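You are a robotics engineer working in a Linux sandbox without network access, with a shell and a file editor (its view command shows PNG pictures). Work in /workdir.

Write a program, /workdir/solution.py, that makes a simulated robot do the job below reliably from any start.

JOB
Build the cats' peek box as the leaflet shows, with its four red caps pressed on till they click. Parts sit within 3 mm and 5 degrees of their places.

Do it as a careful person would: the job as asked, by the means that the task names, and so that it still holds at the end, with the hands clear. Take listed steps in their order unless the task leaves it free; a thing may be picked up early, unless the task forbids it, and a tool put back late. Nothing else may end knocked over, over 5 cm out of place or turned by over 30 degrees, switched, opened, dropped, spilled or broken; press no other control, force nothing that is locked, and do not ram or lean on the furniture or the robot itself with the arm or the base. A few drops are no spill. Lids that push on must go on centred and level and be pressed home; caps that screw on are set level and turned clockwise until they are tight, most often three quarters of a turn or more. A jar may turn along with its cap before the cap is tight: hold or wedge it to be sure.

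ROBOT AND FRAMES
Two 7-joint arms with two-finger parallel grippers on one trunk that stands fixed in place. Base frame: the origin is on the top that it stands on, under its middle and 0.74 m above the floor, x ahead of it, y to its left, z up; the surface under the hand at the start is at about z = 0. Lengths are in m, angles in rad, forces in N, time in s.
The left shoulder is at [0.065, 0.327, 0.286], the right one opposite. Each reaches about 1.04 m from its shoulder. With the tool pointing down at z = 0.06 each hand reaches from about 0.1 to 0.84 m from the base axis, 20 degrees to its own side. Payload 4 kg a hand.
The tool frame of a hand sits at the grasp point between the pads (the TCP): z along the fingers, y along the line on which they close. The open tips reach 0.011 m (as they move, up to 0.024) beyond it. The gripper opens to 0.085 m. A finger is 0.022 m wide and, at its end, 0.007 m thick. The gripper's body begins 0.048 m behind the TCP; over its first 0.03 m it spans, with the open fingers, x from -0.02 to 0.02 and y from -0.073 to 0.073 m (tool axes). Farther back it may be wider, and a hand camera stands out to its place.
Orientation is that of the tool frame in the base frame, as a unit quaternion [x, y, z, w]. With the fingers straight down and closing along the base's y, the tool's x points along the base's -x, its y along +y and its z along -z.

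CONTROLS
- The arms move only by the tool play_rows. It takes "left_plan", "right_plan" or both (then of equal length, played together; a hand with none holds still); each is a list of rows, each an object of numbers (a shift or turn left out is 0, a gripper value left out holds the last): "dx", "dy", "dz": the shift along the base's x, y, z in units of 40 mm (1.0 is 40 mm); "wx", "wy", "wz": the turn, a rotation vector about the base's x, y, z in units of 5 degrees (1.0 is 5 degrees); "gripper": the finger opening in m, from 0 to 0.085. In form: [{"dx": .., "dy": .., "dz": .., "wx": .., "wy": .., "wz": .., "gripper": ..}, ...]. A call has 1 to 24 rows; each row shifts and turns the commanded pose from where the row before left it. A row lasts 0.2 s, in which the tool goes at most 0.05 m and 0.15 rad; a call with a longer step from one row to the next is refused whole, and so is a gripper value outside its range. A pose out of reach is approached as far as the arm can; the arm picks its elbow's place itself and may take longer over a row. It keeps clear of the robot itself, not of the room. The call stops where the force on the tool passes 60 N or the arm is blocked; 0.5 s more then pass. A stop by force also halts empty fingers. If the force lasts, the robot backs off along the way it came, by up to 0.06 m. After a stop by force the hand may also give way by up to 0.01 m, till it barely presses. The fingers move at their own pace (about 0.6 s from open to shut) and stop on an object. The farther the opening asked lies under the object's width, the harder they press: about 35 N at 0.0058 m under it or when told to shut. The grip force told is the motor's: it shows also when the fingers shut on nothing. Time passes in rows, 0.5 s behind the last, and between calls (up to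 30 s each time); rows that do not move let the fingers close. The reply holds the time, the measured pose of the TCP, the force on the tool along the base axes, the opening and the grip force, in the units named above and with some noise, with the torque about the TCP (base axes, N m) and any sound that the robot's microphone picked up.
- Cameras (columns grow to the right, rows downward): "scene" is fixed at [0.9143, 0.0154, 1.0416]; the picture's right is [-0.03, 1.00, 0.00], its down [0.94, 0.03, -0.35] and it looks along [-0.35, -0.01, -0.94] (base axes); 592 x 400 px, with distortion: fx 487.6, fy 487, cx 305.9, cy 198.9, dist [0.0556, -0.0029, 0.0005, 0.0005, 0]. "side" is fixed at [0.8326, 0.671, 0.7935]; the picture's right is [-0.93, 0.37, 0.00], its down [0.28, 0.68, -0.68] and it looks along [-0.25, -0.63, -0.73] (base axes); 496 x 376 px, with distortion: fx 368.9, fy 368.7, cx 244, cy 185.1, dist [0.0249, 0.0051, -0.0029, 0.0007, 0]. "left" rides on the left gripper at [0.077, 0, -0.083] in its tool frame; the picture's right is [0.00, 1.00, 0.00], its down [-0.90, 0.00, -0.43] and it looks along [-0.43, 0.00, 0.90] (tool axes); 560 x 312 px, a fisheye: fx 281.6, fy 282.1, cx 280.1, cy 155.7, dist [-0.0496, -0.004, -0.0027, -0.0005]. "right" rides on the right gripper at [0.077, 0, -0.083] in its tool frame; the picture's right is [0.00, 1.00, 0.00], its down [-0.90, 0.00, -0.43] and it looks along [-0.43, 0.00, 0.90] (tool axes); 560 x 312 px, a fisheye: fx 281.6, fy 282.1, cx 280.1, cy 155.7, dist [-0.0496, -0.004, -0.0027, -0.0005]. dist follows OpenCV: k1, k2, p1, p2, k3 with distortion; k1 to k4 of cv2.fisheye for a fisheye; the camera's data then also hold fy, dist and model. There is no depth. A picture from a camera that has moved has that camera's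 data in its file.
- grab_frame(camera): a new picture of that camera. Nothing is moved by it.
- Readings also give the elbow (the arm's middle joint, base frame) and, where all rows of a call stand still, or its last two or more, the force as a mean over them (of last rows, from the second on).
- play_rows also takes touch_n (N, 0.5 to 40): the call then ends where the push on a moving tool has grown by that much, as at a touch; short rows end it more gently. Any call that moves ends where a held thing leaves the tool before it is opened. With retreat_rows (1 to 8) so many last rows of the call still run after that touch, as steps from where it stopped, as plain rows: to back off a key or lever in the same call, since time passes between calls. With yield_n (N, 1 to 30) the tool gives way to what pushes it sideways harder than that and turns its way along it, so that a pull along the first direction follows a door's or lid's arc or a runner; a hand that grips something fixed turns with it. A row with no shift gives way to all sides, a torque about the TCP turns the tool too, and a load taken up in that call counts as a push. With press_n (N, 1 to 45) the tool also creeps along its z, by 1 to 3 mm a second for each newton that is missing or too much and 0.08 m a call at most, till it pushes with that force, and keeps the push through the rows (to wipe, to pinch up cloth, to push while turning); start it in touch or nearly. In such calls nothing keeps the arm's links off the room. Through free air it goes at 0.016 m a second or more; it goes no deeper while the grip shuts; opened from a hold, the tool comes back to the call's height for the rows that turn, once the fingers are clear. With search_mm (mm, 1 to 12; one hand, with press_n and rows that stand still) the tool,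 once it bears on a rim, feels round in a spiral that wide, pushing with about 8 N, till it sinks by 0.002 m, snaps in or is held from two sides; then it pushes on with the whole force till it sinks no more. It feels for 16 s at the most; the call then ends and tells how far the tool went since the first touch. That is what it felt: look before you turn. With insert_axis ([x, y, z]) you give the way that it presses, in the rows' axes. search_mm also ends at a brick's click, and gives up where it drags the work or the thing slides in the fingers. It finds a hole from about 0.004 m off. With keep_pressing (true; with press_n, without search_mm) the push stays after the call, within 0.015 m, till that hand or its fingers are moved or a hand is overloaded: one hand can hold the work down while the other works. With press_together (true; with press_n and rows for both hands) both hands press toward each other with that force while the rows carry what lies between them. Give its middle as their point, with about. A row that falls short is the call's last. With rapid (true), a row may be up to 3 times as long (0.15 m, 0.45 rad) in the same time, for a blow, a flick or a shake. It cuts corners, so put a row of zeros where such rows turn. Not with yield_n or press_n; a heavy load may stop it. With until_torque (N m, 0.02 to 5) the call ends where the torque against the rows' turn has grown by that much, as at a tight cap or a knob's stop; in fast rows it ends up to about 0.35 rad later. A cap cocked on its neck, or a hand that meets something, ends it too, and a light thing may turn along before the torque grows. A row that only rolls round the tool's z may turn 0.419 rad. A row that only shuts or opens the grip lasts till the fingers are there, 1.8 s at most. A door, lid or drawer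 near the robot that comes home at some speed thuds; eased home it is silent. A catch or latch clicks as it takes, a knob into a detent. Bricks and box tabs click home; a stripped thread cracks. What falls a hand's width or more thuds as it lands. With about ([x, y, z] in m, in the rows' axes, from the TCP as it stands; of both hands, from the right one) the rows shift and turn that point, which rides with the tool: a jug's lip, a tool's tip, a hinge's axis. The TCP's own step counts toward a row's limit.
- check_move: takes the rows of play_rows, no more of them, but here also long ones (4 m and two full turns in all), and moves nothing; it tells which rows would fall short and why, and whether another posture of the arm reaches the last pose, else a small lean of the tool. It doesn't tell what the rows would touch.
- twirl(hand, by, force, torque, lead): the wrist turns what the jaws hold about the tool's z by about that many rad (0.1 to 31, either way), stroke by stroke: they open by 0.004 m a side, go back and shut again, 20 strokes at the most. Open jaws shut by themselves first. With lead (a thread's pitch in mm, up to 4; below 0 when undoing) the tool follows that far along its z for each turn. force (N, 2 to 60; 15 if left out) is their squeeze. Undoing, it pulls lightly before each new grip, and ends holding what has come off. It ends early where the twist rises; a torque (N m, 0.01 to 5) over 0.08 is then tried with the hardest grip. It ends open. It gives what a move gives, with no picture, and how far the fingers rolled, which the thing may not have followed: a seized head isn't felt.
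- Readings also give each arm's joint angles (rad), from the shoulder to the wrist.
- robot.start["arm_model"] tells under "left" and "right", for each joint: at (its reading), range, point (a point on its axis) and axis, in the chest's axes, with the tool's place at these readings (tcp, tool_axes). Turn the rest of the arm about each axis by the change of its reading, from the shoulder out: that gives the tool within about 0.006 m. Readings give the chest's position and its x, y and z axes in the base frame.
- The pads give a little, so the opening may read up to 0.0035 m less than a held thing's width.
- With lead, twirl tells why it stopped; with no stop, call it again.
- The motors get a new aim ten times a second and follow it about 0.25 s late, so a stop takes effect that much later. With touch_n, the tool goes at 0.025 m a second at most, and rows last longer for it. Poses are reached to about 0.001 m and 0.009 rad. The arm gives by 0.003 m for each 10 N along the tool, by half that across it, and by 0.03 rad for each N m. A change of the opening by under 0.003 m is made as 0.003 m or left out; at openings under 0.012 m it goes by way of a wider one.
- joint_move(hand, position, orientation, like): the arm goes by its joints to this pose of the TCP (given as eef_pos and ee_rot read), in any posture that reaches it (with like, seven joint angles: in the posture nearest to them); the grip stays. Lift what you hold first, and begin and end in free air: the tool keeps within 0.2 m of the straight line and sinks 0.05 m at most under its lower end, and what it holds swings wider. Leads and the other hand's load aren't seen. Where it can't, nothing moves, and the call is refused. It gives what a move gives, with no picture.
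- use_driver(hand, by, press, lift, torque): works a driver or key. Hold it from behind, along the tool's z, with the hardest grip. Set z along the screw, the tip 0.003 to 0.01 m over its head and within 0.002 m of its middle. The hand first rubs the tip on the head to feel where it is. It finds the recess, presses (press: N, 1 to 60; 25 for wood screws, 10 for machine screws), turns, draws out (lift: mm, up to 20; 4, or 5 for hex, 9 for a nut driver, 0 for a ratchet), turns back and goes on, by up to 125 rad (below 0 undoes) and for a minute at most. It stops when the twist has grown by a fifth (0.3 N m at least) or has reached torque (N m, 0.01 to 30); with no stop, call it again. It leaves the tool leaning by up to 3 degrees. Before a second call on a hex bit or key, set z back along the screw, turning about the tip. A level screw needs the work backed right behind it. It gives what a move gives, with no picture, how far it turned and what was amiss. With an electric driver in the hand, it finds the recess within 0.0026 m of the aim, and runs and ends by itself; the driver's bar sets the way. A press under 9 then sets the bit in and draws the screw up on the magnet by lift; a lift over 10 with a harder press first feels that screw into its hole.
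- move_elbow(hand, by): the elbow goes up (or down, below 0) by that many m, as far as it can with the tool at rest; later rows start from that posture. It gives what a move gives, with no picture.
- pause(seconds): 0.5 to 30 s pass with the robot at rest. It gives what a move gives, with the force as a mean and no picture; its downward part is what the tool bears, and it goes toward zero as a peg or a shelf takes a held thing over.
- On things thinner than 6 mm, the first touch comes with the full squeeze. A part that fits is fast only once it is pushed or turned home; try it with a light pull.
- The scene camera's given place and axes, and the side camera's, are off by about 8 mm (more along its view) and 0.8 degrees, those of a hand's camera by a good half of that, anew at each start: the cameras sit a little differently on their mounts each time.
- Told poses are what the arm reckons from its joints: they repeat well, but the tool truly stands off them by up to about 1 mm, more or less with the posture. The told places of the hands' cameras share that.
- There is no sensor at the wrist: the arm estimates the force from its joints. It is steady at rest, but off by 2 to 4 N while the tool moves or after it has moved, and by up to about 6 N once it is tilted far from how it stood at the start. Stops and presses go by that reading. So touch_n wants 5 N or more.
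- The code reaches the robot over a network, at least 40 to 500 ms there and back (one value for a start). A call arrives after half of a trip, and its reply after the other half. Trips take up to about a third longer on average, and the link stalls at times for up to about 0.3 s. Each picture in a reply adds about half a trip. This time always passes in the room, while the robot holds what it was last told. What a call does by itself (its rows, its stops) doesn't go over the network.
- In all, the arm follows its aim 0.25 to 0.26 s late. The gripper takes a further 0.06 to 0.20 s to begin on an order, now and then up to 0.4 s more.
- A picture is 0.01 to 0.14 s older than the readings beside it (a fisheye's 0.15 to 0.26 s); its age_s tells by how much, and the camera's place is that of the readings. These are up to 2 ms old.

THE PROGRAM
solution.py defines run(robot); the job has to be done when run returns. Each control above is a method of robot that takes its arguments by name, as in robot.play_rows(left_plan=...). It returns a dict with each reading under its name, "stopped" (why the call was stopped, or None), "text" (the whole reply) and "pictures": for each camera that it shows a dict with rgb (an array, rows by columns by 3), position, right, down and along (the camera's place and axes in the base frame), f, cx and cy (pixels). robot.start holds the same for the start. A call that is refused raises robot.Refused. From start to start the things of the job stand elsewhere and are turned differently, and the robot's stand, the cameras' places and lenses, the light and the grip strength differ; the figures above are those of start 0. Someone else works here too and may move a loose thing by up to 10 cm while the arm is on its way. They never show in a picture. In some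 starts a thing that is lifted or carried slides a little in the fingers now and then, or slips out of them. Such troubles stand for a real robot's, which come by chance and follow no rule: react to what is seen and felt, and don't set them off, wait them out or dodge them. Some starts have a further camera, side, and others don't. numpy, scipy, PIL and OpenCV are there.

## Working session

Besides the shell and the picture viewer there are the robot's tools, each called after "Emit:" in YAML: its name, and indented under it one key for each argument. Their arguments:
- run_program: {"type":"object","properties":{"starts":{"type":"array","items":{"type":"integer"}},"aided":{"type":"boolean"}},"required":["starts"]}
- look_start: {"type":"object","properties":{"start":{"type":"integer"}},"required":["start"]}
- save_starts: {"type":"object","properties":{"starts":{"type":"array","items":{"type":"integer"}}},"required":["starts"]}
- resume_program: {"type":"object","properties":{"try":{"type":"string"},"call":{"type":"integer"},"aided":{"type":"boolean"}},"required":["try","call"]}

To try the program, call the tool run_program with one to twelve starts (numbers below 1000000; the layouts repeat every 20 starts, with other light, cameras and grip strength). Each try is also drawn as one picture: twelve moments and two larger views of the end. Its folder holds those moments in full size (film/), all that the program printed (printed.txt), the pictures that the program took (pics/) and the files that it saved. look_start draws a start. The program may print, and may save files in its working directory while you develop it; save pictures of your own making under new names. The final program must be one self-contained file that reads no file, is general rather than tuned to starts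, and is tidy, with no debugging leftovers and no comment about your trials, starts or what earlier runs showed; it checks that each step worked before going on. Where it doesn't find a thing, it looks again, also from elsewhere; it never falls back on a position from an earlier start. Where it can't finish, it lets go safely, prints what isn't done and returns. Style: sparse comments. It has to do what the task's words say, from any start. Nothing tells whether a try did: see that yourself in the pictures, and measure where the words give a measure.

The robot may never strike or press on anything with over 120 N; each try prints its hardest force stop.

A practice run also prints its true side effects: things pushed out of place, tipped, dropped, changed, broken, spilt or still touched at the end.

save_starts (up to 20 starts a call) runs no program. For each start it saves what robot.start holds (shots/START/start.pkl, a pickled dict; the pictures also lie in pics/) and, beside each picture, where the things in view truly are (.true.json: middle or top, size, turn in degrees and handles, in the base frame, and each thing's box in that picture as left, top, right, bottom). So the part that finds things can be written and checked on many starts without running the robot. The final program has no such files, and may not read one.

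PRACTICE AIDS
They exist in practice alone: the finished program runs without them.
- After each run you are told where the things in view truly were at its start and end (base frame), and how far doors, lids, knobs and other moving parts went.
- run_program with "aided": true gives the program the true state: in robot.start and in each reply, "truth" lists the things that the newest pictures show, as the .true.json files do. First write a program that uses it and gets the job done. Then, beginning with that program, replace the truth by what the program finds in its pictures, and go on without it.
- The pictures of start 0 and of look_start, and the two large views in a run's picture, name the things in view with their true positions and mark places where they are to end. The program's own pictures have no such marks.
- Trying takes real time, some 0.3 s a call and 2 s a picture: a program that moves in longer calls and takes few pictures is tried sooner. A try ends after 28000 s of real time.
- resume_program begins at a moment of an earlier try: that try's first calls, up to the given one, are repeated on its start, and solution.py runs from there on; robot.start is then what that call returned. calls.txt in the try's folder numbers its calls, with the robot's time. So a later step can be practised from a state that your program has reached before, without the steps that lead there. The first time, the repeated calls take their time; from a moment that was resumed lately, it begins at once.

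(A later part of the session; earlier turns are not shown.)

```bash
cd /workdir && cat src/e_arm.py src/f_room.py
```

```text
# ---------------------------------------------------------------- arms

UPPER_ARM, FOREARM, WRIST_TO_TCP = 0.4208, 0.3143, 0.3096
WIDE_OPEN = 0.085
ROW_KEYS = ('dx', 'dy', 'dz', 'wx', 'wy', 'wz')
ROW_UNITS = np.repeat([0.04, math.radians(5)], 3)


class Setback(Exception):
    """A step did not go as planned."""


class BadHold(Setback):
    """A part has shifted in the fingers so that it has to be taken anew."""


class Lost(Setback):
    """A part is not where it was."""

    def __init__(self, shape, near):
        super().__init__(f'lost a {shape.name}')
        self.shape, self.near = shape, near


def tip_reach(width):
    return math.sqrt(0.0575 ** 2 - (width / 2 - 0.0055) ** 2) - 0.0335


def gripper(width):
    """The hand as boxes in its tool frame: the two pads first, the camera and the wrist last."""
    h, t = width / 2 / MM, tip_reach(width) / MM
    links = [(-11, 11, h, h + 7.5, t - 37.5, t), (-8, 8, h + 7, h + 14, t - 37.5, t - 5.5),
             (-19.5, 19.5, h, h + 15, t - 52, t - 37.5), (-14, 14, h + 15, h + 31, t - 60, t - 44),
             (-19.5, 19.5, min(h, 12), max(h + 31, 62), -95, t - 52)]
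    return Boxes.spans(*[(x0, x1, s * y0, s * y1, z0, z1) for x0, x1, y0, y1, z0, z1 in links for s in (-1, 1)],
                       (-20, 20, -30, 30, -95, -48), (-62, 38, -43, 43, -150, -80), (30, 98, -16, 16, -125, -79),
                       (-47, 76, -50, 50, -180, -125), (-47, 47, -47, 47, -330, -180))


def glide(A, B, count, long_way=False):
    """Poses on the straight line from A to B, leaning and turning evenly."""
    (lean0, yaw0), (lean1, yaw1) = lean_and_yaw(A[:3, :3]), lean_and_yaw(B[:3, :3])
    by = wrapped(yaw1 - yaw0)
    by -= math.copysign(2 * math.pi, by) * long_way
    f = (np.arange(count)[:, None] + 1) / count
    R = rot(lean0 + f * (lean1 - lean0)) @ rot((yaw0 + f * by) * EZ) @ DOWN
    return pose(A[:3, 3] + f * (B[:3, 3] - A[:3, 3]), R)


def wrapped(angle):
    return (angle + math.pi) % (2 * math.pi) - math.pi


def as_rows(start, poses):
    return [dict(zip(ROW_KEYS, map(float, offset(B, A) / ROW_UNITS))) for A, B in zip([start, *poses], poses)]


def paced(start, poses, step=0.04, spin=0.14):
    """The same path in steps that one row each can take."""
    rows = []
    for A, B in zip([start, *poses], poses):
        d = offset(B, A)
        count = max(1, math.ceil(max(np.linalg.norm(d[:3]) / step, np.linalg.norm(d[3:]) / spin) - 1e-6))
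        rows += [nudged(A, d * (k + 1) / count) for k in range(count)]
    return rows


def backed(tools, by):
    return shifted(tools, -by * tools[..., :3, 2])


def leaning(tools):
    return np.arccos(np.clip(-tools[..., 2, 2], -1, 1))


class Arm:
    def __init__(self, room, side):
        self.room, self.side, self.outward = room, side, 1 if side == 'left' else -1
        start = room.robot.start
        model = start['arm_model'][side]
        chest = pose(start['chest position'], np.transpose(start['chest axes']))
        self.shoulder = apply(chest, np.array([[*model['point'][0][:2], model['point'][1][2]]]))[0]
        self.first_sign = np.sign(model['axis'][0][2])
        self.last_sign = np.sign(np.dot(model['axis'][6], model['tool_axes'][2]))
        self.mount, self.held, self.grip, self.failures = Mount(), None, 0.0, []
        self.aim = self.at()
        self.camera = inv(self.aim) @ View(start['pictures'][side]).told

    def read(self, name):
        return self.room.readings[f'{self.side}_{name}']

    def at(self):
        return pose(self.read('eef_pos'), Rotation.from_quat(self.read('ee_rot')).as_matrix())

    def width(self):
        return float(np.clip(self.read('grip_width'), 0, WIDE_OPEN))

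    def holds(self, width, within=0.0016):
        return self.read('grip_force') > 5 and self.width() > 0.002 and abs(self.width() - width) < within

    def joints(self, poses):
        """Where the wrist and the raised elbow are at each pose."""
        wrist = backed(poses, WRIST_TO_TCP)[..., :3, 3]
        line = wrist - self.shoulder
        far = np.linalg.norm(line, axis=-1, keepdims=True)
        along = (UPPER_ARM ** 2 - FOREARM ** 2 + far ** 2) / (2 * far)
        up = unit(EZ - line * line[..., 2:] / far ** 2) * np.sqrt(np.maximum(UPPER_ARM ** 2 - along ** 2, 0))
        return wrist, self.shoulder + line * along / far + up

    def bones(self, poses):
        """Points along the arm, from the back of the hand to the elbow."""
        wrist, elbow = self.joints(poses)
        back = backed(poses, 0.2)[..., :3, 3]
        return np.stack([back, *np.linspace((back + wrist) / 2, wrist, 2), *np.linspace(wrist, elbow, 6)[1:]], -2)

    def posture(self, poses):
        """The wrist's distance from the shoulder, its bend and its roll."""
        z, (wrist, elbow) = poses[..., :3, 2], self.joints(poses)
        forearm = unit(wrist - elbow)
        hinge = np.cross(z, forearm)
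        roll = np.arctan2((hinge * poses[..., :3, 0]).sum(-1), (hinge * poses[..., :3, 1]).sum(-1))
        return np.linalg.norm(wrist - self.shoulder, axis=-1), np.arccos(np.clip((forearm * z).sum(-1), -1, 1)), roll

    def strain(self, poses):
        """0 for easy poses, more near the joints' ends, infinite out of reach."""
        far, bend, roll = self.posture(poses)
        cost = (np.maximum(far - 0.67, 0) * 15 + np.maximum(bend - 1.7, 0) * 3 + np.maximum(0.5 - bend, 0) * 3
                + np.maximum(abs(roll) - 2.4, 0) * 2)
        return np.where((far < 0.72) & (far > 0.27) & (bend < 1.96) & (bend > 0.15) & (abs(roll) < 2.9), cost, np.inf)

    def long_way(self, goal):
        """Whether the wrist has to turn the long way round to get to a pose."""
        roll = np.unwrap(self.posture(np.array([self.aim, *glide(self.aim, goal, 12)]))[2])
        now = self.read('joint angles')[6] * self.last_sign
        return abs(now + wrapped(roll[0] - now) + roll[-1] - roll[0]) > math.pi

    def play(self, poses, grip=None, rest=0, **options):
        """Plays one row to each pose and then rests; gives why the arm stopped, if it did."""
        rows = as_rows(self.aim, poses) + [{} for _ in range(rest)]
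        if grip is not None:
            rows[0]['gripper'] = float(np.clip(grip, 0, WIDE_OPEN))
        for i in range(0, len(rows), 24):
            stopped = self.room.call('play_rows', **{f'{self.side}_plan': rows[i:i + 24]}, **options)['stopped']
            if stopped or self.held and not self.holds(self.grip):
                break
        self.aim = poses[-1] if len(poses) else self.aim
        shift, angle = apart(self.aim, self.at())
        if stopped or shift > 1.2 * MM or angle > 0.6:
            self.aim = self.at()
        return stopped

    def slide(self, goal, step=0.03, **options):
        return self.play(paced(self.aim, [goal], step), **options)

    def steer(self, goal, step, **options):
        """Slides to a pose, making up for how far the hand now stands off its aim."""
        self.aim = self.at()
        return self.slide(goal, step, **options)

    def set_grip(self, width):
        self.play([], width, rest=1)

    def shortfall(self, poses):
        """Why the arm could not follow a path, if it could not."""
        every = math.ceil(len(poses) / 24)
        rows = as_rows(self.aim, list(poses)[::-every][::-1])
        try:
            return self.room.robot.check_move(**{f'{self.side}_plan': rows})['text'].partition('fall short')[2]
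        except self.room.robot.Refused as refusal:
            return str(refusal)

    def repose(self, T):
        """Goes to a pose by the joints, ending in the usual elbow-up posture."""
        _, bend, roll = self.posture(T)
        line = self.joints(T)[0] - self.shoulder
        like = [self.first_sign * math.atan2(line[1], line[0]), 0.6, 0, 1.5, 0, bend, self.last_sign * roll]
        self.room.call('joint_move', hand=self.side, position=T[:3, 3].tolist(), like=list(map(float, like)),
                       orientation=Rotation.from_matrix(T[:3, :3]).as_quat().tolist())
        self.aim = self.at()


# ---------------------------------------------------------------- moving about and looking

CLEARANCE = 0.015
OVER_ALL_PARTS = 0.105
LOOKS = np.array([turn(EZ, yaw) @ DOWN @ turn(EY, lean)
                  for yaw in range(0, 360, 20) for lean in (70, 55, 15, 0, -15, -30, -45)])
AIMS = unit([(0, 0, 1), (-0.3, 0, 1), (0.3, 0, 1)])
DETOURS = np.array(list(itertools.product(np.arange(0.36, 0.7, 0.055), np.arange(-0.42, 0.5, 0.07))))


def surroundings(mat, foot=None):
    """The table, the leaflet that leans behind the mat (wherever it may, until its foot is seen), and the far side."""
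    half, foot = (330, flat(mat[0, 3] - 0.19, 0, 0)) if foot is None else (250, foot)
    leaflet = Boxes.spans((-200, 0, -half, half, -20, 340)).at(foot @ pose(0.01 * EX, turn(EY, -35)))
    beyond = Boxes.spans((-100, 1100, -1200, -625, 0, 180)).at(pose((0, mat[1, 3], 0)))
    return Boxes.join([Boxes.spans((-200, 1100, -1200, 1200, -50, 0)), leaflet, beyond])


class Room:
    """The robot, with what it knows of the things around it."""

    def __init__(self, robot):
        self.robot, self.readings = robot, robot.start
        self.arms = [Arm(self, 'left'), Arm(self, 'right')]
        self.things, self.floor, self.clicks, self.clicked = [], None, 0, set()
        self.limits = surroundings(flat(0.55, 0, 0))

    def call(self, name, **arguments):
        try:
            self.readings = getattr(self.robot, name)(**arguments)
        except self.robot.Refused as refusal:
            raise Setback(f'a move was refused: {refusal}') from None
        self.clicks += bool(re.search(r'heard:.*(snap|click)', self.readings['text']))
        return self.readings

    def other(self, arm):
        return self.arms[arm is self.arms[0]]

    def tools(self):
        return {arm.side: arm.at() for arm in self.arms}

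    def standing(self, *without):
        return [t for t in self.things if t not in without and not isinstance(t.parent, str)]

    def loose(self, shape):
        return [t for t in self.things if t.shape is shape and t.parent is not self.floor]

    def built(self):
        return [t for t in self.things if self.floor in t.chain()]

    def open_seats(self, shape):
        taken = [middle(shape, t.local) for t in self.built() if t.shape is shape]
        return [s for s in SEATS[shape] if all(np.linalg.norm(middle(shape, s) - spot) > 0.02 for spot in taken)]

    def over_box(self, points, margin=0.0):
        return (abs(apply(inv(self.floor.at()), points)[:, :2]) < FLOOR.hi[:2] + margin).all(1)

    def astray(self, points):
        """How far points lie off the mat toward the table's edges."""
        x, y, _ = np.moveaxis(apply(inv(self.board.local), points), -1, 0)
        return np.maximum(x - 0.15, 0) + np.maximum(abs(y) - 0.42, 0)

    def obstacles(self, *without):
        return Boxes.join([self.limits] + [t.shape.hull.at(t.at()) for t in self.standing(*without)])

    def bulk(self, arm, width=None):
        """A hand and what it holds, in the tool frame."""
        hand = gripper(arm.width() if width is None else width)
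        return Boxes.join([hand, arm.held.shape.hull.at(arm.held.local)]) if arm.held else hand

    def leeway(self, arm, poses, sinking=0.0):
        """The gap from an arm at each pose to the other arm, whose hand may yet sink by so much."""
        other = self.other(arm)
        there = [shifted(other.at(), -by * EZ) for by in {0, sinking / 2, sinking}]
        hands = self.bulk(arm).at(poses).gap(Boxes.join(self.bulk(other).at(T) for T in there), 0.05)
        between = arm.bones(poses)[:, :, None] - other.bones(np.array(there)).reshape(-1, 3)
        return np.minimum(hands, np.linalg.norm(between, axis=-1).min((1, 2)) - 0.13)

    def crowded(self, arm, poses, sinking=0.0):
        """Whether the other arm is too near to each pose."""
        other = self.other(arm)
        uncrossed = (arm.joints(poses)[0] - other.joints(other.at())[0])[:, 1] * arm.outward
        return (uncrossed < 0.08) | (self.leeway(arm, poses, sinking) < 0.035)

    def route(self, arm, goal, opening):
        """A way to a pose over all that stands between; a load is kept low, and off the box and the table's edge."""
        start, load = arm.aim, arm.held
        relief = Relief(self.obstacles(), CLEARANCE)
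        dots = Boxes.join([self.bulk(arm), self.bulk(arm, opening).pick(slice(8))]).dotted(0.025)
        long_way = arm.long_way(goal)
        spin = apart(glide(start, goal, 8, long_way)[0], start)[1] * 8
        direct = np.linalg.norm(goal[:2, 3] - start[:2, 3])
        extra = np.linalg.norm(DETOURS - start[:2, 3], axis=1) + np.linalg.norm(DETOURS - goal[:2, 3], axis=1) - direct
        found = []
        for via in [(start[:2, 3] + goal[:2, 3]) / 2, *DETOURS[extra < (0.25 if load else -1)]]:
            corners = np.array([start[:2, 3], via, goal[:2, 3]])
            marks = np.r_[0, np.cumsum(np.linalg.norm(np.diff(corners, axis=0), axis=1) + 1e-9)]
            count = math.ceil(max(marks[-1] / 0.024, spin / 7.5, 1))
            poses = np.array([start, *glide(start, goal, count, long_way)])
            for axis in (0, 1):
                poses[:, axis, 3] = np.interp(np.linspace(0, marks[-1], count + 1), marks, corners[:, axis])
            points = apply(poses, dots)
            ground = np.maximum(relief.at(points), 0 if load else OVER_ALL_PARTS)
            needed = poses[:, 2, 3] + (ground + CLEARANCE - points[..., 2]).max(1)
            needed = ndimage.maximum_filter1d(needed, 3, mode='nearest')
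            if not load:
                needed = np.maximum(needed, poses[:, 2, 3])
            steps = abs(np.arange(count + 1) - np.arange(count + 1)[:, None])
            needed[[0, -1]] = np.maximum(needed[[0, -1]], poses[[0, -1], 2, 3])
            poses[:, 2, 3] = (needed - 0.02 * steps).max(1)
            cost = 100 * (arm.posture(poses)[0] > 0.722).mean() + marks[-1]
            if load:
                centres = apply(poses, apply(load.local, load.shape.middle[None]))[:, 0]
                risk = 12 * centres[:, 2] + 4 * self.over_box(centres, 0.01) + 30 * np.maximum(centres[:, 0] - 0.66, 0)
                cost += risk.mean() * max(marks[-1], spin / 400)
            found.append((cost, [poses[0], *poses, poses[-1], goal]))
        return np.array(min(found, key=lambda way: way[0])[1])

    def travel(self, arm, goal, opening=None, make_way=True):
        """Takes a hand to a pose in free air; the other one makes way if it is empty."""
        other = self.other(arm)
        path = self.route(arm, goal, opening)
        if make_way and not other.held and self.crowded(arm, path).any():
            self.park(other)
        shortfall = arm.shortfall(path)
        if 'other arm' in shortfall and make_way and not other.held:
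            self.park(other)
            shortfall = arm.shortfall(path)
        if other.held and ('other arm' in shortfall or self.leeway(arm, path[2:]).min() < 0.015):
            raise Setback(f'the {other.side} hand is in the way')
        if shortfall:
            high = shifted(goal, max(0, 0.25 - goal[2, 3]) * EZ)
            self.check(arm, arm.slide(shifted(arm.aim, max(0, 0.25 - arm.aim[2, 3]) * EZ)))
            arm.repose(high if np.isfinite(arm.strain(high)) else path[-2])
            path = self.route(arm, goal, opening)
        self.check(arm, arm.play(paced(arm.aim, path), opening, rest=2))
        shift, angle = apart(arm.at(), goal)
        if shift > 0.008 or angle > 3:
            raise Setback(f'the {arm.side} hand fell short of its goal')

    def travel_to_any(self, options, purpose):
        """Goes to the cheapest of some (cost, arm, pose) options that can be reached, and gives its arm."""
        costs = np.array([cost for cost, _, _ in options])
        wrists = np.array([arm.joints(tool)[0] for _, arm, tool in options])
        for _ in options[:16]:
            best = costs.argmin()
            try:
                self.travel(*options[best][1:])
                return options[best][1]
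            except Lost:
                raise
            except Setback:
                costs += 2 * np.exp(-(np.linalg.norm(wrists - wrists[best], axis=1) / 0.07) ** 2)
        raise Setback(f'there is no way to {purpose}')

    def check(self, arm, stopped=None):
        """Raises a setback where the hand has lost its load or was stopped."""
        if arm.held and not arm.holds(arm.grip, WIDE_OPEN):
            part, arm.held = arm.held, None
            self.things.remove(part)
            raise Lost(part.shape, part.centre(self.tools()))
        if arm.held and not arm.holds(arm.grip):
            arm.grip = arm.width()
            raise BadHold(f'the {arm.held.shape.name} has shifted in the hand')
        if stopped:
            raise Setback(stopped)

    def park(self, arm):
        rest = tool_pose((0.42, arm.outward * 0.52, 0.28), arm.outward * 60)
        if apart(arm.aim, rest)[0] > 0.01:
            self.travel(arm, rest, make_way=False)

    def snap(self, arm):
        view = View(self.robot.grab_frame(camera=arm.side)['pictures'][arm.side], arm.side, arm.mount)
        view.tools = {**self.tools(), arm.side: view.told @ inv(arm.camera)}
        view.robot_boxes = Boxes.join(gripper(a.width()).pick(slice(11 if a is arm else None)).at(view.tools[a.side])
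                                      for a in self.arms).grown(MM)
        return view

    def viewpoints(self, arm, thing, distance, taken, sinking):
        """Poses for a hand's camera to look at a thing from, and how poor each one is."""
        other, sunk = self.other(arm), -sinking / 2 * EZ
        T = shifted(thing.at(self.tools()), sunk * (thing is other.held))
        target = middle(thing.shape, T)
        look, aim, far = np.array(list(itertools.product(range(len(LOOKS)), range(len(AIMS)), range(6)))).T
        R, far = LOOKS[look], 1.17 ** far
        rays = np.einsum('nij,nj->ni', R @ arm.camera[:3, :3], AIMS[aim])
        eyes = target - rays * distance * far[:, None]
        tools = pose(eyes - R @ arm.camera[:3, 3], R)
        roll = arm.posture(tools)[2] - arm.posture(arm.aim)[2]
        faces = 1 / (thing.shape.hi - thing.shape.lo)
        face_on = abs(rays @ T[:3, :3]) @ faces / np.linalg.norm(faces)
        cost = (arm.strain(tools) + 2.5 * far / (0.3 + 0.7 * face_on) + 0.7 * leaning(tools) + 0.15 * abs(roll)
                + 8 * (1 - AIMS[aim, 2]) + 5 * np.maximum(rays[:, 2] + 0.5, 0)
                + np.linalg.norm(tools[:, :3, 3] - arm.aim[:3, 3], axis=1))
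        for view in taken:
            cost += 3 * np.exp((rays @ unit(target - view.eye()[:3, 3]) - 1) * 5)
        cost[apply(tools, gripper(arm.width()).corners().reshape(-1, 3))[..., 2].min(1) < OVER_ALL_PARTS] = np.inf
        best = np.argsort(cost)[:np.isfinite(cost).sum()][:None if other.held else 250]
        if not len(best):
            return []
        cost, tools, eyes = cost[best], tools[best], eyes[best]
        blockers = [self.limits] + [t.shape.core.at(t.at()) for t in self.standing(thing)]
        if other.held:
            bulk = gripper(other.width()) if thing is other.held else self.bulk(other)
            blockers.append(bulk.at(shifted(other.at(), sunk)))
        blockers = Boxes.join(blockers)
        cost += 4 * np.mean([blockers.hides(spot, eyes, 0) for spot in apply(T, thing.shape.filling[:12])], 0)
        crowded = self.crowded(arm, tools, sinking)
        unfit = (gripper(arm.width()).at(tools).gap(self.obstacles()) < 0.025) | crowded & bool(other.held)
        return [(c, arm, tool) for c, tool in zip((cost + 0.4 * crowded)[~unfit], tools[~unfit])]

    def look_at(self, things, distance, taken=(), arms=None, sinking=0.0):
        """A new picture of any of some things, from a side that the views taken so far lack."""
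        options = [option for arm in arms or self.arms if not arm.held for thing in things
                   for option in self.viewpoints(arm, thing, distance, taken, sinking)]
        return self.snap(self.travel_to_any(options, f'see the {things[0].shape.name}'))

    def look_round(self, thing, distance, count, arms=None):
        """So many pictures of a thing from different sides, or at least two."""
        views = []
        try:
            while len(views) < count:
                views.append(self.look_at([thing], distance, views, arms))
        except Setback:
            if len(views) < 2:
                raise
        return views
```

```bash
cd /workdir && cat src/g_find.py src/b_shapes.py; cat dev/lib.py dev/tail.py
```

```text
# ---------------------------------------------------------------- finding the parts

CREDIBLE, SURE = 0.54, 0.7
# Where to search, from the mat's middle: at first for each shape, with a reach, and then for all that is missing.
FIRST_SEARCHES = [(LID, (-0.065, -0.28), (0.15, 0.15)), *[(shape, (0, 0.28), (0.2, 0.15)) for shape in PANELS],
                  (POST, (0.04, -0.2), (0.18, 0.4)), (CAP, (0.04, 0), (0.18, 0.5))]
FIRST_LOOKS = [(0.06, -0.45), (0.05, -0.22), (0.08, 0.02), (0.02, 0.28)]
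DISTRICTS = [(x, y) for x in (0.11, -0.12) for y in (0.02, 0.25, -0.21, -0.44, 0.48)]
MOUNTING = sigma(5, 5, 5, 0.6, 0.6, 0.6)
ARM_ERROR = sigma(1.5, 1.5, 1.5, 0.25, 0.25, 0.25)
BOX_AT_REST = sigma(0.25, 0.25, 0.25, 0.05, 0.05, 0.15)
SEATED = 0.0022
BOX_SHIFTS = np.array([(0, 0, 0), (5, 0, 0), (-5, 0, 0), (0, 5, 0), (0, -5, 0)]) * MM
# The mat with a rim that is not blue, and the leaflet's white foot with bare table before it.
CELL = 0.005
MAT_PATTERN = np.pad(np.ones((67, 169)), 5, constant_values=-2)
FOOT_PATTERN = np.outer((1, 1, 1, 0, -1, -1, -1), np.ones(85))
# Spots on the floor's top and on the mat beside it, with their chroma under a neutral light.
SWATCHES = [(np.array([(x, y, z) for x in range(-70, 71, 20) for y in ys]) * MM, chroma)
            for ys, z, chroma in (((-45, -20, 20, 45), 16, (0.13, 0.37)), ((-110, 110), 0, (-0.075, -0.065)))]


def find_pattern(views, colour, pattern, centre, reach, least):
    """The level pose within reach (x, y) of a centre where a colour best matches a pattern of cells, or None."""
    span, found = np.array(pattern.shape) * CELL / 2 + reach, None
    grid = np.stack(np.meshgrid(*(np.arange(-s, s, CELL) for s in span), [0], indexing='ij'), -1)[:, :, 0]
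    tints = [view.tint(colour) * view.open_sight() for view in views]
    for yaw in range(-20, 21):
        spots = apply(flat(*centre, yaw), grid)
        cells = [view.cells(view.project(spots)) for view in views]
        seen = (sum(tint[at] for tint, at in zip(tints, cells))
                / (sum(view.open_sight()[at] for view, at in zip(views, cells)) + 0.1))
        score = cv2.filter2D(seen, -1, pattern / (pattern > 0).sum()) * (abs(grid[..., :2]) < reach).all(-1)
        if score.max() > least:
            least, found = score.max(), flat(*spots.reshape(-1, 3)[score.argmax(), :2], 0, yaw)
    return found


def lead(views, thing, scene):
    """By how much the pictures favour a thing's pose over its lookalikes."""
    merits = [merit(views, Thing(thing.shape, T), scene) for T in lookalikes(thing.shape, thing.local)]
    return merits[0] - max(merits[1:], default=-100)


def on_mat(T):
    return flat(T[0, 3], T[1, 3], MAT_TOP, math.degrees(math.atan2(T[1, 0], T[0, 0])))


def marker(spot):
    """A stand-in to look at for the patch of table round a spot."""
    return Thing(PATCH, pose((spot[0], spot[1], 0)))


class Lookout(Room):
    """Finds the parts, and keeps track of them."""

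    def survey(self):
        for arm in self.arms:
            arm.slide(shifted(arm.aim, max(0, 0.34 - arm.aim[2, 3]) * EZ))
            arm.repose(tool_pose((0.47, arm.outward * 0.4, 0.34), arm.outward * 60))
        scene = View(self.robot.grab_frame(camera='scene')['pictures']['scene'])
        self.board = Thing(BOARD, self.locate_mat([scene], (0.52, 0), (0.2, 0.35)))
        self.limits = surroundings(self.board.local)
        views = self.calibrate()
        self.balance(views)
        for spot in self.from_mat(FIRST_LOOKS):
            views += self.look_round(marker(spot), 0.31, 3)
        self.adjust(views)
        self.board.local = self.locate_mat(views, self.board.centre(), (0.06, 0.06))
        fit(views, [self.board], {self.board: sigma(10, 10, 0.1, 0.05, 0.05, 1)}, self.things, (6, 5, 4, 3, 2, 1.5, 1))
        self.things.append(self.board)
        foot = find_pattern(views, 'white', FOOT_PATTERN, (self.board.centre()[0] - 0.24, 0, 0), (0.07, 0.15), 0.45)
        self.limits = surroundings(self.board.local, foot)
        for shape, spot, reach in FIRST_SEARCHES:
            for thing in self.candidates(views, shape, self.from_mat([spot])[0], reach):
                if self.missing(shape) and self.has_room(thing):
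                    self.things.append(thing)
            if shape is LONG_DIVIDER:
                self.adjust(views)
        for shape in SEATS:
            self.hunt(shape)

    def locate_mat(self, views, centre, reach):
        for spots in ((), (0.25, -0.25), (0.0,)):
            views += [view for y in spots for view in self.look_round(marker((0.55, y)), 0.36, 2)]
            found = find_pattern(views, 'blue', MAT_PATTERN, (centre[0], centre[1], MAT_TOP), reach, 0.15)
            if found is not None:
                return found
        raise Setback('the mat is not to be seen')

    def calibrate(self):
        """Finds the floor, and from it how the hands' cameras truly sit."""
        centre = self.board.centre()
        for distance in (0.25, 0.3):
            views = [view for arm in self.arms for view in self.look_round(marker(centre), distance, 4, [arm])]
            for T in search(views, FLOOR, centre, (0.15, 0.15), [self.board], count=3):
                self.floor = Thing(FLOOR, on_mat(T))
                for arm in self.arms:
                    arm.mount.local = np.eye(4)
                free = {self.floor: sigma(10, 10, 0.05, 0.02, 0.02, 3), **{arm.mount: MOUNTING for arm in self.arms}}
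                fit(views, [self.floor], free, (), (12, 10, 8, 8, 6, 6, 4, 4, 3, 3, 2, 2, 1.5))
                self.things = [self.floor]
                self.adjust(views)
                if min(support([view], self.floor)[0] for view in views) > CREDIBLE:
                    return views
                for view in views:
                    view.local = np.eye(4)
        raise Setback('the floor is not to be seen')

    def balance(self, views):
        for arm in self.arms:
            casts = [np.median(np.concatenate([view.chroma(apply(self.floor.local, spots)) for view in views
                                               if view.side == arm.side]), 0) - chroma for spots, chroma in SWATCHES]
            arm.mount.cast = np.float32(np.clip(np.mean(casts, 0), -0.2, 0.2))

    def adjust(self, views):
        """Makes the cameras' mounts and the things agree best with all the views."""
        free = {arm.mount: MOUNTING for arm in self.arms}
        free.update({view: sigma(0.4, 0.4, 0.4, 0.06, 0.06, 0.06) for view in views})
        things = [t for t in self.things if t.shape is not BOARD]
        free.update({t: sigma(2, 2, 0.05 if t is self.floor else 1, 0.05, 0.05, 1) for t in things})
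        fit(views, things, free, self.things, (2, 1.5, 1, 1, 0.8, 0.8))

    def from_mat(self, spots):
        return list(apply(self.board.local, np.c_[spots, np.zeros(len(spots))]))

    def missing(self, shape):
        return max(len(SEATS.get(shape, ())), 1) - sum(t.shape is shape for t in self.things)

    def has_room(self, thing):
        """Whether a thing would rest on something there, and not inside it."""
        shape, ground = thing.shape, Boxes.join([self.limits.pick([0]), BOARD.core.pick([0]).at(self.board.local)])
        others = Boxes.join([ground] + [t.shape.core.at(t.at()) for t in self.standing(thing)])
        return ((others.distance(apply(thing.local, shape.filling)) < -MM).mean() < 0.2
                and shape.core.at(thing.local).gap(ground) > -0.005 and shape.hull.at(thing.local).gap(others) < 0.005)

    def haunts(self, shape):
        """Likely poses in which a part is hard to make out by its colour: in the rack, or in the box."""
        poses = [self.floor.at() @ seat for seat in self.open_seats(shape)]
        if shape is LONG_DIVIDER:
            poses += [T @ pose((0, 0, 0.6 * MM), turn(EX, lean)) for T in poses for lean in (-15, 15)]
        return poses + [self.board.local @ seat(x, y, 10.5) for x, y in RACK if shape is POST]

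    def candidates(self, views, shape, centre, reach, tumbled=False, seeds=()):
        """The poses of a shape near a spot that the views bear out, best first."""
        scene = self.standing()
        count = 3 + 2 * self.missing(shape)
        poses = [T for anyhow in {False, tumbled} for T in search(views, shape, centre, reach, scene, anyhow, count)]
        poses += [T for T in self.haunts(shape) if (abs(T[:2, 3] - centre[:2]) < reach).all()]
        things = [Thing(shape, T) for T in [*seeds, *poses]]
        things = [t for t in things if self.has_room(t) or t.local[2, 3] > 0]
        things = [t for t in things if refine(views, t, scene) > CREDIBLE and self.has_room(t)]
        return sorted(things, key=lambda t: -merit(views, t, scene))

    def inspect(self, thing, views):
        """Looks at a loose thing from near by till its pose is beyond doubt, adding to views; tells if it is there."""
        distance, searched, share = 0.17 + thing.shape.radius / 2, False, 0
        for _ in range(7):
            near = [v for v in views if np.linalg.norm(v.eye()[:3, 3] - thing.centre()) < 1.6 * distance
                    and v.open_sight()[v.cells(v.project(thing.centre()))]]
            scene = self.standing(thing)
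            if len(near) >= 2:
                trial = Thing(thing.shape, thing.local)
                share = refine(near, trial, scene)
                if share < SURE and len(near) >= 3 and not searched:
                    self.things.remove(thing)
                    found = self.candidates(near, thing.shape, thing.centre(), (0.02, 0.02), True, [trial.local])
                    self.things.append(thing)
                    if not found and share <= CREDIBLE:
                        return False
                    trial, share, searched = [*found, trial][0], SURE, True
                if share > CREDIBLE:
                    thing.local = trial.local
                    if (share >= SURE or searched) and lead(near, thing, scene) > (15 if thing.shape is POST else 4):
                        return True
            views.append(self.look_at([thing], distance, near))
        return searched or share >= SURE

    def hunt(self, shape, near=None):
        """Searches till all the parts of a shape are accounted for: round a spot first, and then all over."""
        spots = self.from_mat(DISTRICTS + RANDOM.uniform(-0.025, 0.025, 2))
        if near is not None:
            spots = [near, near] + sorted(spots, key=lambda spot: np.linalg.norm(spot - near))
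        for spot in spots:
            if not self.missing(shape):
                return
            views = self.look_round(marker(spot), 0.26, 4)
            for thing in self.candidates(views, shape, np.array(spot), (0.15, 0.15), True):
                if self.missing(shape) and self.has_room(thing):
                    self.things.append(thing)
                    if not self.inspect(thing, views):
                        self.things.remove(thing)

    def register(self, views, *without, hand=None, places=()):
        """Lays the box on some views, as one hand reckons or else as both do; gives its support."""
        things, start, tried = [t for t in self.built() if t not in without], self.floor.local, []
        play = [view for view in views if view.side != hand]
        free = dict.fromkeys(play, ARM_ERROR)
        for T in [start, *(shifted(start, by) for by in BOX_SHIFTS), *places]:
            self.floor.local = on_mat(T)
            free[self.floor] = BOX_AT_REST if hand and not tried else sigma(3, 3, 1, 0.1, 0.1, 1)
            for view in play:
                view.local = np.eye(4)
            fit(views, things, free, self.things, (4.5, 3.5) * bool(tried) + (2.6, 2, 1.6, 1.2, 1, 0.8))
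            share = pooled_support(views, things, self.things)
            tried.append((share + 0.03 * (not tried), [key.local for key in free]))
            if share > SURE:
                break
        for key, T in zip(free, max(tried, key=lambda trial: trial[0])[1]):
            key.local = T
        return pooled_support(views, things, self.things)

    def sits(self, part, views):
        """Whether the views show a part of the box on its seat, or too little of it to doubt that."""
        if part in self.clicked or part.shape is LID and self.clicked:
            return True
        trial, scene = Thing(part.shape, part.at()), [t for t in self.things if t is not part]
        fit(views, [trial], {trial: sigma(2, 2, 3, 1, 1, 2)}, scene)
        share, seen = support(views, trial, scene)
        return ((share - CREDIBLE) * seen > -5 and lead(views, trial, scene) > -10
                and misfit(part.shape, trial.local, part.at()) < SEATED + 0.04 / (seen + 1))

    def check_box(self, views):
        if any(merit(views, part, self.things) < -12 for part in self.built()):
            raise Setback('a part of the box looks out of place')

    def review(self):
        """Looks the box over: finds it again if it has moved, and takes the parts that do not sit for loose ones."""
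        views = self.look_round(marker(self.floor.centre()), 0.27, 4)
        if self.register(views) < CREDIBLE:
            scene = [t for t in self.standing() if t not in self.built()]
            places = [T @ way for T in search(views, FLOOR, self.floor.centre(), (0.12, 0.12), scene, count=4)
                      for way in FLOOR.alike]
            self.register(views, places=[T for T in places if apart(T, self.floor.local)[1] < 90])
        for shape in reversed(SEATS):
            for part in self.built():
                if part.shape is shape and not self.sits(part, views):
                    part.loosen()
            if shape is LID and not self.open_seats(LID):
                break


# ---------------------------------------------------------------- shapes

HOLLOW, RIDGE, SMOOTH = range(3)


class Shape:
    """A part in mm: boxes less cuts, one turned piece about z, round holes; with the edges that it shows."""

    def __init__(self, name, colour, solid=(), cuts=(), turned=(), holes=(), corner=0, step=3.0, turns=()):
        self.name, self.colour, self.step, self.holes = name, colour, step * MM, holes
        self.profile = np.array(turned, float).reshape(-1, 2) * MM
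        rod = [(max(r for r, _ in turned), turned[0][1], turned[-1][1])] if turned else []
        self.core, self.hull = (Boxes.spans(*solid, *[square(0, 0, r * k, z0, z1) for r, z0, z1 in rod])
                                for k in (0.65, 1.0))
        self.cuts, self.screen = Boxes.spans(*cuts) if cuts else None, self.core
        corners = self.hull.corners().reshape(-1, 3)
        self.lo, self.hi = corners.min(0), corners.max(0)
        self.middle = (self.lo + self.hi) / 2
        self.radius = np.linalg.norm(self.hi - self.middle)
        across = (self.lo, self.hi) if solid else np.zeros((2, 3))
        self.marks = np.array([(a[0], b[1], c[2]) for a in across for b in across for c in (self.lo, self.hi)])
        self.alike = [pose(self.middle - R @ self.middle, R) for R in (np.eye(3), *turns)]
        rows = [row for span in (*solid, *cuts) for row in self.straight_edges(span)]
< truncated lines 268-388 >
...9, -211)]
              + [(x + sx * 0.26, x + sx, y + sy - 5.7, y + sy + 5.7, 10, 25)
                 for x, y in HOLDERS for sx, sy in mirrored(11, 53)],
              cuts=[square(x, y, 6.2, 11, 22) for x, y in RACK], corner=12, step=6)
PATCH = Shape('table', 'blue', [(-50, 50, -50, 50, 10, 50)], step=50)


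def seat(x, y, z, yaw=0):
    return flat(x * MM, y * MM, z * MM, yaw)


# The leaflet's steps: each part's seats on the floor, and the heights (mm) over them where it has to thread in.
SEATS = {LONG_DIVIDER: [seat(0, 0, 12)],
         SHORT_DIVIDER: [seat(0, 0, 12, 90)],
         POST: [seat(x, y, 4.5, 180 + 90 * k) for k, (x, y) in enumerate(CORNERS)],
         LONG_WALL: [seat(0, y, 16) for y in (-67, 67)],
         SHORT_WALL: [seat(x, 0, 16, 90) for x in (-97, 97)],
         LID: [seat(0, 0, 74)],
         CAP: [seat(x, y, 80) for x, y in CORNERS]}
GATES = {LONG_DIVIDER: (4,), SHORT_DIVIDER: (61, 30.5, 4), POST: (11.5,),
         LONG_WALL: (73, 58), SHORT_WALL: (73, 58), LID: (15,), CAP: (9,)}
import pickle,glob,sys,os,time
for f in sorted(glob.glob('/workdir/src/*.py')): exec(compile(open(f).read(),f,'exec'))
sys.path.insert(0,'/workdir/dev')
from mont import mont
np.set_printoptions(precision=2,suppress=True,linewidth=170)
TOLD={'left':pose((0.07683,-0.00097,-0.0833),rot(np.radians([-20,-19.98,88.33]))),'right':pose((0.07575,-0.00035,-0.08225),rot(np.radians([-20,-19.98,88.33])))}
def fingers(w):
    h=w/2*1000; t=(-0.0335+math.sqrt(0.0575**2-(w/2-0.0055)**2))*1000
    return Boxes.spans(*[b for s in (-1,1) for b in ((-12.5,12.5,s*(h-1),s*(h+9),t-40,t+1),(-21,21,s*(h-1),s*(h+33),t-80,t-36))])
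def mkview(f,mounts):
    r=pickle.load(open(f,'rb')); side,p=list(r['pictures'].items())[0]
    v=View(p,side,mounts[side]); T=v.told@inv(TOLD[side]); v.tools={side:T}
    v.robot_boxes=fingers(r['last'][side+'_grip_width'] if 'last' in r else 0.085).at(T); v.name=os.path.basename(f)[:-4]; v.truth=r.get('truth')
    return v
def draw(v,things,scene=(),s=2,box=None):
    im=cv2.resize(v.rgb.astype(np.uint8)[:,:,::-1],None,fx=s,fy=s,interpolation=cv2.INTER_CUBIC); im=np.ascontiguousarray(im); allp=[]
    for si in sightings([v],things,scene):
        gap,trust,uv,n,q=si.match(1.0); allp.append(uv)
        for p,g,t in zip(uv,gap,trust):
            c=(0,255,0) if t>0.4 and abs(g)<0.6 else (0,255,255) if t>0.4 else (255,0,255)
            cv2.circle(im,tuple(np.round(((p+0.5)*s-0.5)*16).astype(int)),10 if s<3 else 16,c,-1,cv2.LINE_AA,4)
    if box:
        c=v.project(box[0][None])[0] if box[0] is not None else np.concatenate(allp).mean(0)
        c=((c+.5)*s).astype(int); w,h=box[1]*s//2,box[2]*s//2
        im=np.pad(im,((2000,2000),(2000,2000),(0,0)))[2000+c[1]-h:2000+c[1]+h,2000+c[0]-w:2000+c[0]+w].copy()
    cv2.putText(im,getattr(v,'name',''),(4,16),0,0.55,(0,255,0),1)
    return im
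def mmdeg(d): return np.r_[d[:3]*1000,np.degrees(d[3:])]
def ortho(v,o,u,w,hu,hv,res=0.00025,grid=0.01,gain=1):
    a=np.arange(-hu,hu,res);b=np.arange(-hv,hv,res)
    X=np.array(o)+a[None,:,None]*np.array(u)+b[:,None,None]*np.array(w)
    m=v.project(X).astype(np.float32)
    im=np.clip(cv2.remap(v.rgb[:,:,::-1].copy(),m[...,0],m[...,1],cv2.INTER_CUBIC)*gain,0,255).astype(np.uint8)
    for g in np.arange(-50,51)*grid:
        for h in np.arange(-50,51)*grid:
            cv2.circle(im,(int(round((g+hu)/res)),int(round((h+hv)/res))),2 if (abs(g)<1e-6 or abs(h)<1e-6) else 1,(255,0,255),-1)
    cv2.putText(im,getattr(v,'name',''),(4,16),0,0.55,(0,255,0),1)
    return im
SH={'peek box floor':FLOOR,'peek box lid':LID,'corner post':POST,'post cap':CAP,'long wall':LONG_WALL,'short wall':SHORT_WALL,'long divider':LONG_DIVIDER,'short divider':SHORT_DIVIDER}
def gt(s):
    D=pickle.load(open('/workdir/dev/gt.pkl','rb'))[s]; mounts={k:Mount() for k in D['mounts']}
    for k in mounts: mounts[k].local=D['mounts'][k]
    views=[]
    for n,j in D['jit'].items():
        v=mkview(f'/workdir/runs/009_start{s}/{n}.pkl',mounts); v.local=j; views.append(v)
    return views,[Thing(SH[n],T) for n,T,t in D['things']],Thing(BOARD,flat(D['fx']+.03,D['fy']-.004,0))
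STARTS=(101,103,106,109,111,113,115,116)
import json
def loads(f):
    out=[]
    with open(f,'rb') as h:
        while True:
            try: out.append(pickle.load(h))
            except Exception: return out
BYNAME={s.name:s for s in (*SH.values(),BOARD)}
class Run:
    def __init__(s,name):
        s.dir=glob.glob(f'/workdir/runs/{name}*')[0]; s.D={d['k']:d for d in loads(s.dir+'/dump.pkl')}; s.R={n:(nm,r) for nm,n,r in loads(s.dir+'/rec.pkl')}
    def pic(s,n,side):
        p=dict(s.R[n][1]['pictures'][side]); files=sorted((f for f in glob.glob(s.dir+'/pics/*.png') if int(os.path.basename(f).split('_')[0])),key=lambda f:int(os.path.basename(f).split('_')[0]))
        grabs=[m for m in sorted(s.R) if s.R[m][0]=='grab_frame']; f=files[grabs.index(n)-len(grabs)]; assert side in f and len(files)==len(grabs),(len(files),len(grabs))
        p['rgb']=cv2.imread(f)[:,:,::-1]; return p
    def state(s,k):
        d=s.D[k]; things=[Thing(BYNAME[n],T,p) for n,T,p in d['things']]
        floor=next((t for t in things if t.shape is FLOOR),None)
        for t in things:
            if t.parent=='floor': t.parent=floor
        views=[]
        for n,side,m,l,tools,bp,bh in d['views']:
            mt=Mount(); mt.local=m; mt.cast=d.get('casts',{}).get(side,mt.cast); v=View(s.pic(n,side),side,mt); v.local=l; v.tools=tools; v.robot_boxes=Boxes(bp,bh); v.name=f'#{k} {n} {side}'; views.append(v)
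        return views,things
def job(R,k):
    class Fake:
        class Refused(Exception): pass
    d=R.D[k]; r=Fake(); o=d.get('origin') or R.R[0][1]; r.start={**o,'pictures':{c:{**p,'rgb':np.zeros((4,4,3))} for c,p in o['pictures'].items()}}
    J=Job(r); n=max(m for m in R.R if m<=d['n'] and R.R[m][0] not in('grab_frame','check_move')); J.readings=dict(R.R[n][1])
    views,J.things=R.state(k); J.floor=next(t for t in J.things if t.shape is FLOOR); J.board=next(t for t in J.things if t.shape is BOARD); J.limits=Boxes(*d['limits']) if 'limits' in d else surroundings(J.board.local)
    for a,(m,c,aim,grip) in zip(J.arms,d['arms']):
        a.mount.local,a.camera,a.aim,a.grip=m,c,aim,grip; a.mount.cast=d.get('casts',{}).get(a.side,a.mount.cast); a.held=next((t for t in J.things if t.parent==a.side),None)
    return J,views
def put(J,a,T,w=None):
    a.aim=T; J.readings[a.side+'_eef_pos']=T[:3,3]; J.readings[a.side+'_ee_rot']=Rotation.from_matrix(T[:3,:3]).as_quat()
    if w is not None: J.readings[a.side+'_grip_width']=w


# ======== dev instrumentation ========
import pickle, time, traceback, resource, sys
np.set_printoptions(precision=2, suppress=True, linewidth=200)
LOG = open('log.txt', 'w'); REC = open('rec.pkl', 'wb'); DUMP = open('dump.pkl', 'wb')
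class G: lifts = 0; origin = None; n = 0; clock = 0; truth = None; job = None; k = 0; t0 = time.process_time()
_print = print
def log(*a): _print(f'[{G.n} {G.clock:.0f}]', *a, file=LOG, flush=True)
def print(*a):
    log('PRINT', *a)
    if sys.exc_info()[1] is not None and not isinstance(sys.exc_info()[1], Setback): log(traceback.format_exc())
def mmdeg(d): return np.r_[d[:3] * 1000, np.degrees(d[3:])]
def brief(T):
    return f'{np.round(T[:3,3]*1000).astype(int)} z{np.round(T[:3,2],2)} yaw{math.degrees(math.atan2(T[1,0],T[0,0])):.0f}'
class Proxy:
    def __init__(s, r): s.r = r; s.start = r.start; s.Refused = r.Refused; s.rec('start', r.start)
    def rec(s, name, r):
        q = dict(r)
        if q.get('pictures'): q['pictures'] = {c: {k: v for k, v in p.items() if k != 'rgb'} for c, p in q['pictures'].items()}
        pickle.dump((name, G.n, q), REC); REC.flush()
    def __getattr__(s, name):
        def f(**k):
            try: r = getattr(s.r, name)(**k)
            except s.r.Refused as e: log('REFUSED', name, e); s.rec(name, {'refused': str(e)}); raise
            G.n += 1; G.clock = r.get('clock', G.clock); s.rec(name, r)
            if r.get('truth'): G.truth = r['truth']
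            for p in (r.get('pictures') or {}).values(): p['n'] = G.n
            if name == 'check_move':
                if 'fall short' in r['text']: log('check', r['text'][:260].replace('\n', ' '))
            elif name != 'grab_frame':
                extra = [l for l in r['text'].split('\n') if not l.startswith(('left', 'right', 'chest', 'clock', 'truth'))]
                extra = [e.split('; the commanded')[0].replace('the force on the tool changed by as much as was asked', 'touch')[:200] for e in extra]
                if extra or name != 'play_rows': log('   ', name, *extra)
            return r
        return f
_vi = View.__init__
def _view_init(s, picture, *a): _vi(s, picture, *a); s.n = picture.get('n')
View.__init__ = _view_init
def dump(tag, views):
    J = G.job; G.k += 1
    things = [(t.shape.name, t.local, t.parent if not isinstance(t.parent, Thing) else 'floor') for t in J.things]
    pickle.dump(dict(k=G.k, tag=tag, n=G.n, things=things, truth=G.truth,
                     views=[(v.n, v.side, v.mount.local, v.local, v.tools, v.robot_boxes.poses, v.robot_boxes.half) for v in views],
                     origin=G.origin, limits=(J.limits.poses, J.limits.half), casts={a.side: a.mount.cast for a in J.arms}, clicked=[J.things.index(t) for t in J.clicked if t in J.things], arms=[(a.mount.local, a.camera, a.aim, a.grip) for a in J.arms]), DUMP); DUMP.flush()
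    return f'#{G.k}'
def wrap(cls, name):
    def deco(after):
        old = getattr(cls, name)
        def new(*a, **k): return after(old, *a, **k)
        setattr(cls, name, new)
    return deco
def true_gap(t):
    c = [(np.array(x['centre']) - t.centre(G.job.tools()), x) for x in G.truth or [] if x['name'].endswith(t.shape.name)]
    if not c: return ''
    d, x = min(c, key=lambda d: np.linalg.norm(d[0])); return f"true{np.round(d*1000,1)} yaw{x['yaw']} tilt{x['tilt']}"
@wrap(Job, 'survey')
def _(old, s):
    old(s); log('survey done cpu', round(time.process_time() - G.t0), 'mounts', *[mmdeg(offset(a.mount.local, np.eye(4))) for a in s.arms], 'casts', *[a.mount.cast for a in s.arms], dump('survey', []))
    for t in s.things: log('   ', t.shape.name, brief(t.at()))
@wrap(Job, 'adjust')
def _(old, s, views):
    old(s, views); log('adjust', np.array([support([v], s.floor, s.things)[0] for v in views[:8]]), dump('adjust', views))
@wrap(Job, 'candidates')
def _(old, s, views, shape, *a):
    r = old(s, views, shape, *a); log('cand', shape.name, [(round(support(views, t, s.standing())[0], 2), np.round(t.centre() * 1000).astype(int).tolist()) for t in r[:7]].__repr__().replace('np.float64', ''), dump('cand', views)); return r
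@wrap(Job, 'inspect')
def _(old, s, t, views):
    n = len(views); r = old(s, t, views)
    log('inspect', t.shape.name, r, f'+{len(views)-n}', round(support(views, t, s.standing())[0], 2), round(lead(views, t, s.standing())), brief(t.local), true_gap(t), dump('inspect', views)); return r
@wrap(Job, 'plan')
def _(old, s, parts, seats):
    t = time.process_time(); p = old(s, parts, seats); P, W, C = grasps(p.part.shape)
    if p.seat is None: log('PLAN', p.part.shape.name, 'NO SEAT', p.cost, brief(p.part.local), true_gap(p.part), dump('plan', [])); return p
    log('PLAN', p.part.shape.name, round(p.cost, 2), brief(p.part.local), 'seat', np.round(p.seat[:3, 3] * 1000), *[f'{a.side} {brief(P[g])}' for a, g in p.holds],
        'lean', round(math.degrees(leaning(p.part.local @ P[p.holds[0][1]]))), round(math.degrees(leaning(s.floor.at() @ p.seat @ P[p.holds[-1][1]]))), 'cpu', round(time.process_time() - t, 1), dump('plan', []))
    G.seat = p.seat; return p
@wrap(Job, 'plan_shove')
def _(old, s, part):
    t = time.process_time(); r = old(s, part); log('SHOVE', r and (r[0].side, brief(r[1]), r[2] * 1000), 'cpu', round(time.process_time() - t, 1)); return r
@wrap(Job, 'take')
def _(old, s, arm, part, Gp, *a):
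    log('take', arm.side, 'err', mmdeg(offset(arm.at(), part.at(s.tools()) @ Gp)), true_gap(part))
    try: old(s, arm, part, Gp, *a)
    finally: log('   width', arm.read('grip_width'), arm.read('grip_force'), arm.read('contact_force'))
    G.nominal = part.local
def seat_err(s, arm): return mmdeg(offset(arm.held.at(s.tools()), s.floor.at() @ G.seat))
@wrap(Job, 'gauge')
def _(old, s, arm, views, box=False):
    f = s.floor.local.copy()
    try: old(s, arm, views, box)
    finally: log('gauge', np.array([support([v], arm.held, s.things)[0] for v in views] + [pooled_support(views, s.built(), s.things)]), 'inhand', mmdeg(offset(arm.held.local, G.nominal)).round(1), 'floor', mmdeg(offset(s.floor.local, f))[[0, 1, 2, 5]].round(1),
        'obs', mmdeg(offset(views[-1].local, np.eye(4)))[:3].round(1), 'err', seat_err(s, arm).round(1) if box else '', dump('gauge', views))
@wrap(Fitting, 'lower')
def _(old, s, h, *a, **k):
    r = old(s, h, *a, **k); log('      lower', round(h * 1000, 1), np.round(s.aside * 1000, 1), seat_err(s.job, s.arm).round(1), s.arm.read('contact_force')); return r
@wrap(Fitting, 'thread')
def _(old, s, gate):
    n = G.lifts
    try: old(s, gate)
    finally: log('THREAD', s.part.shape.name, round(gate * 1000), 'tries', G.lifts - n + 1)
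@wrap(Fitting, 'lift')
def _(old, s, h): G.lifts += 1; log('      lift', s.heights()[::4] * 1000); old(s, h)
@wrap(Job, 'sits')
def _(old, s, part, views):
    r = old(s, part, views); t, scene = Thing(part.shape, part.at()), [t for t in s.things if t is not part]; fit(views, [t], {t: sigma(2, 2, 3, 1, 1, 2)}, scene)
    log('sits', part.shape.name, r, mmdeg(offset(t.local, part.at())).round(1), 'misfit', round(misfit(part.shape, t.local, part.at()) * 1000, 1), np.array(support(views, t, scene)), 'lead', round(lead(views, t, scene)), true_gap(part), dump('sits', views)); return r
@wrap(Job, 'register')
def _(old, s, views, *a, **k):
    f = s.floor.local.copy(); r = old(s, views, *a, **k)
    if 'hand' not in k or r < SURE: log('register', round(r, 2), mmdeg(offset(s.floor.local, f))[[0, 1, 2, 5]].round(1))
    return r
@wrap(Job, 'press')
def _(old, s, cap):
    _play = Arm.play; seat = cap.local
    def spy(a, *x, **k):
        r = _play(a, *x, **k); log('   press at', ((apply(a.at(), tip_reach(0) * EZ[None])[0] - (s.floor.at() @ seat)[:3, 3]) * 1000).round(1), a.read('contact_force'), r and r[:60]); return r
    Arm.play = spy
    try: return old(s, cap)
    finally: Arm.play = _play
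for _name in ('add', 'review', 'set_down', 'hand_over', 'hunt'):
    def _mk(name):
        @wrap(Job, name)
        def _(old, s, *a):
            if name != 'hunt' or s.missing(a[0]): log('==', name, getattr(a[0], 'name', '') if a else '', dump(name, []))
            return old(s, *a)
    _mk(_name)
_ji = Job.__init__
def _job_init(s, r): G.job = s; _ji(s, r)
Job.__init__ = _job_init
_run = run
def run(robot):
    try: _run(Proxy(robot))
    except Exception: log(traceback.format_exc()); _print('CRASH')
    log('END cpu', round(time.process_time() - G.t0), 'MB', resource.getrusage(0).ru_maxrss // 1024)
```

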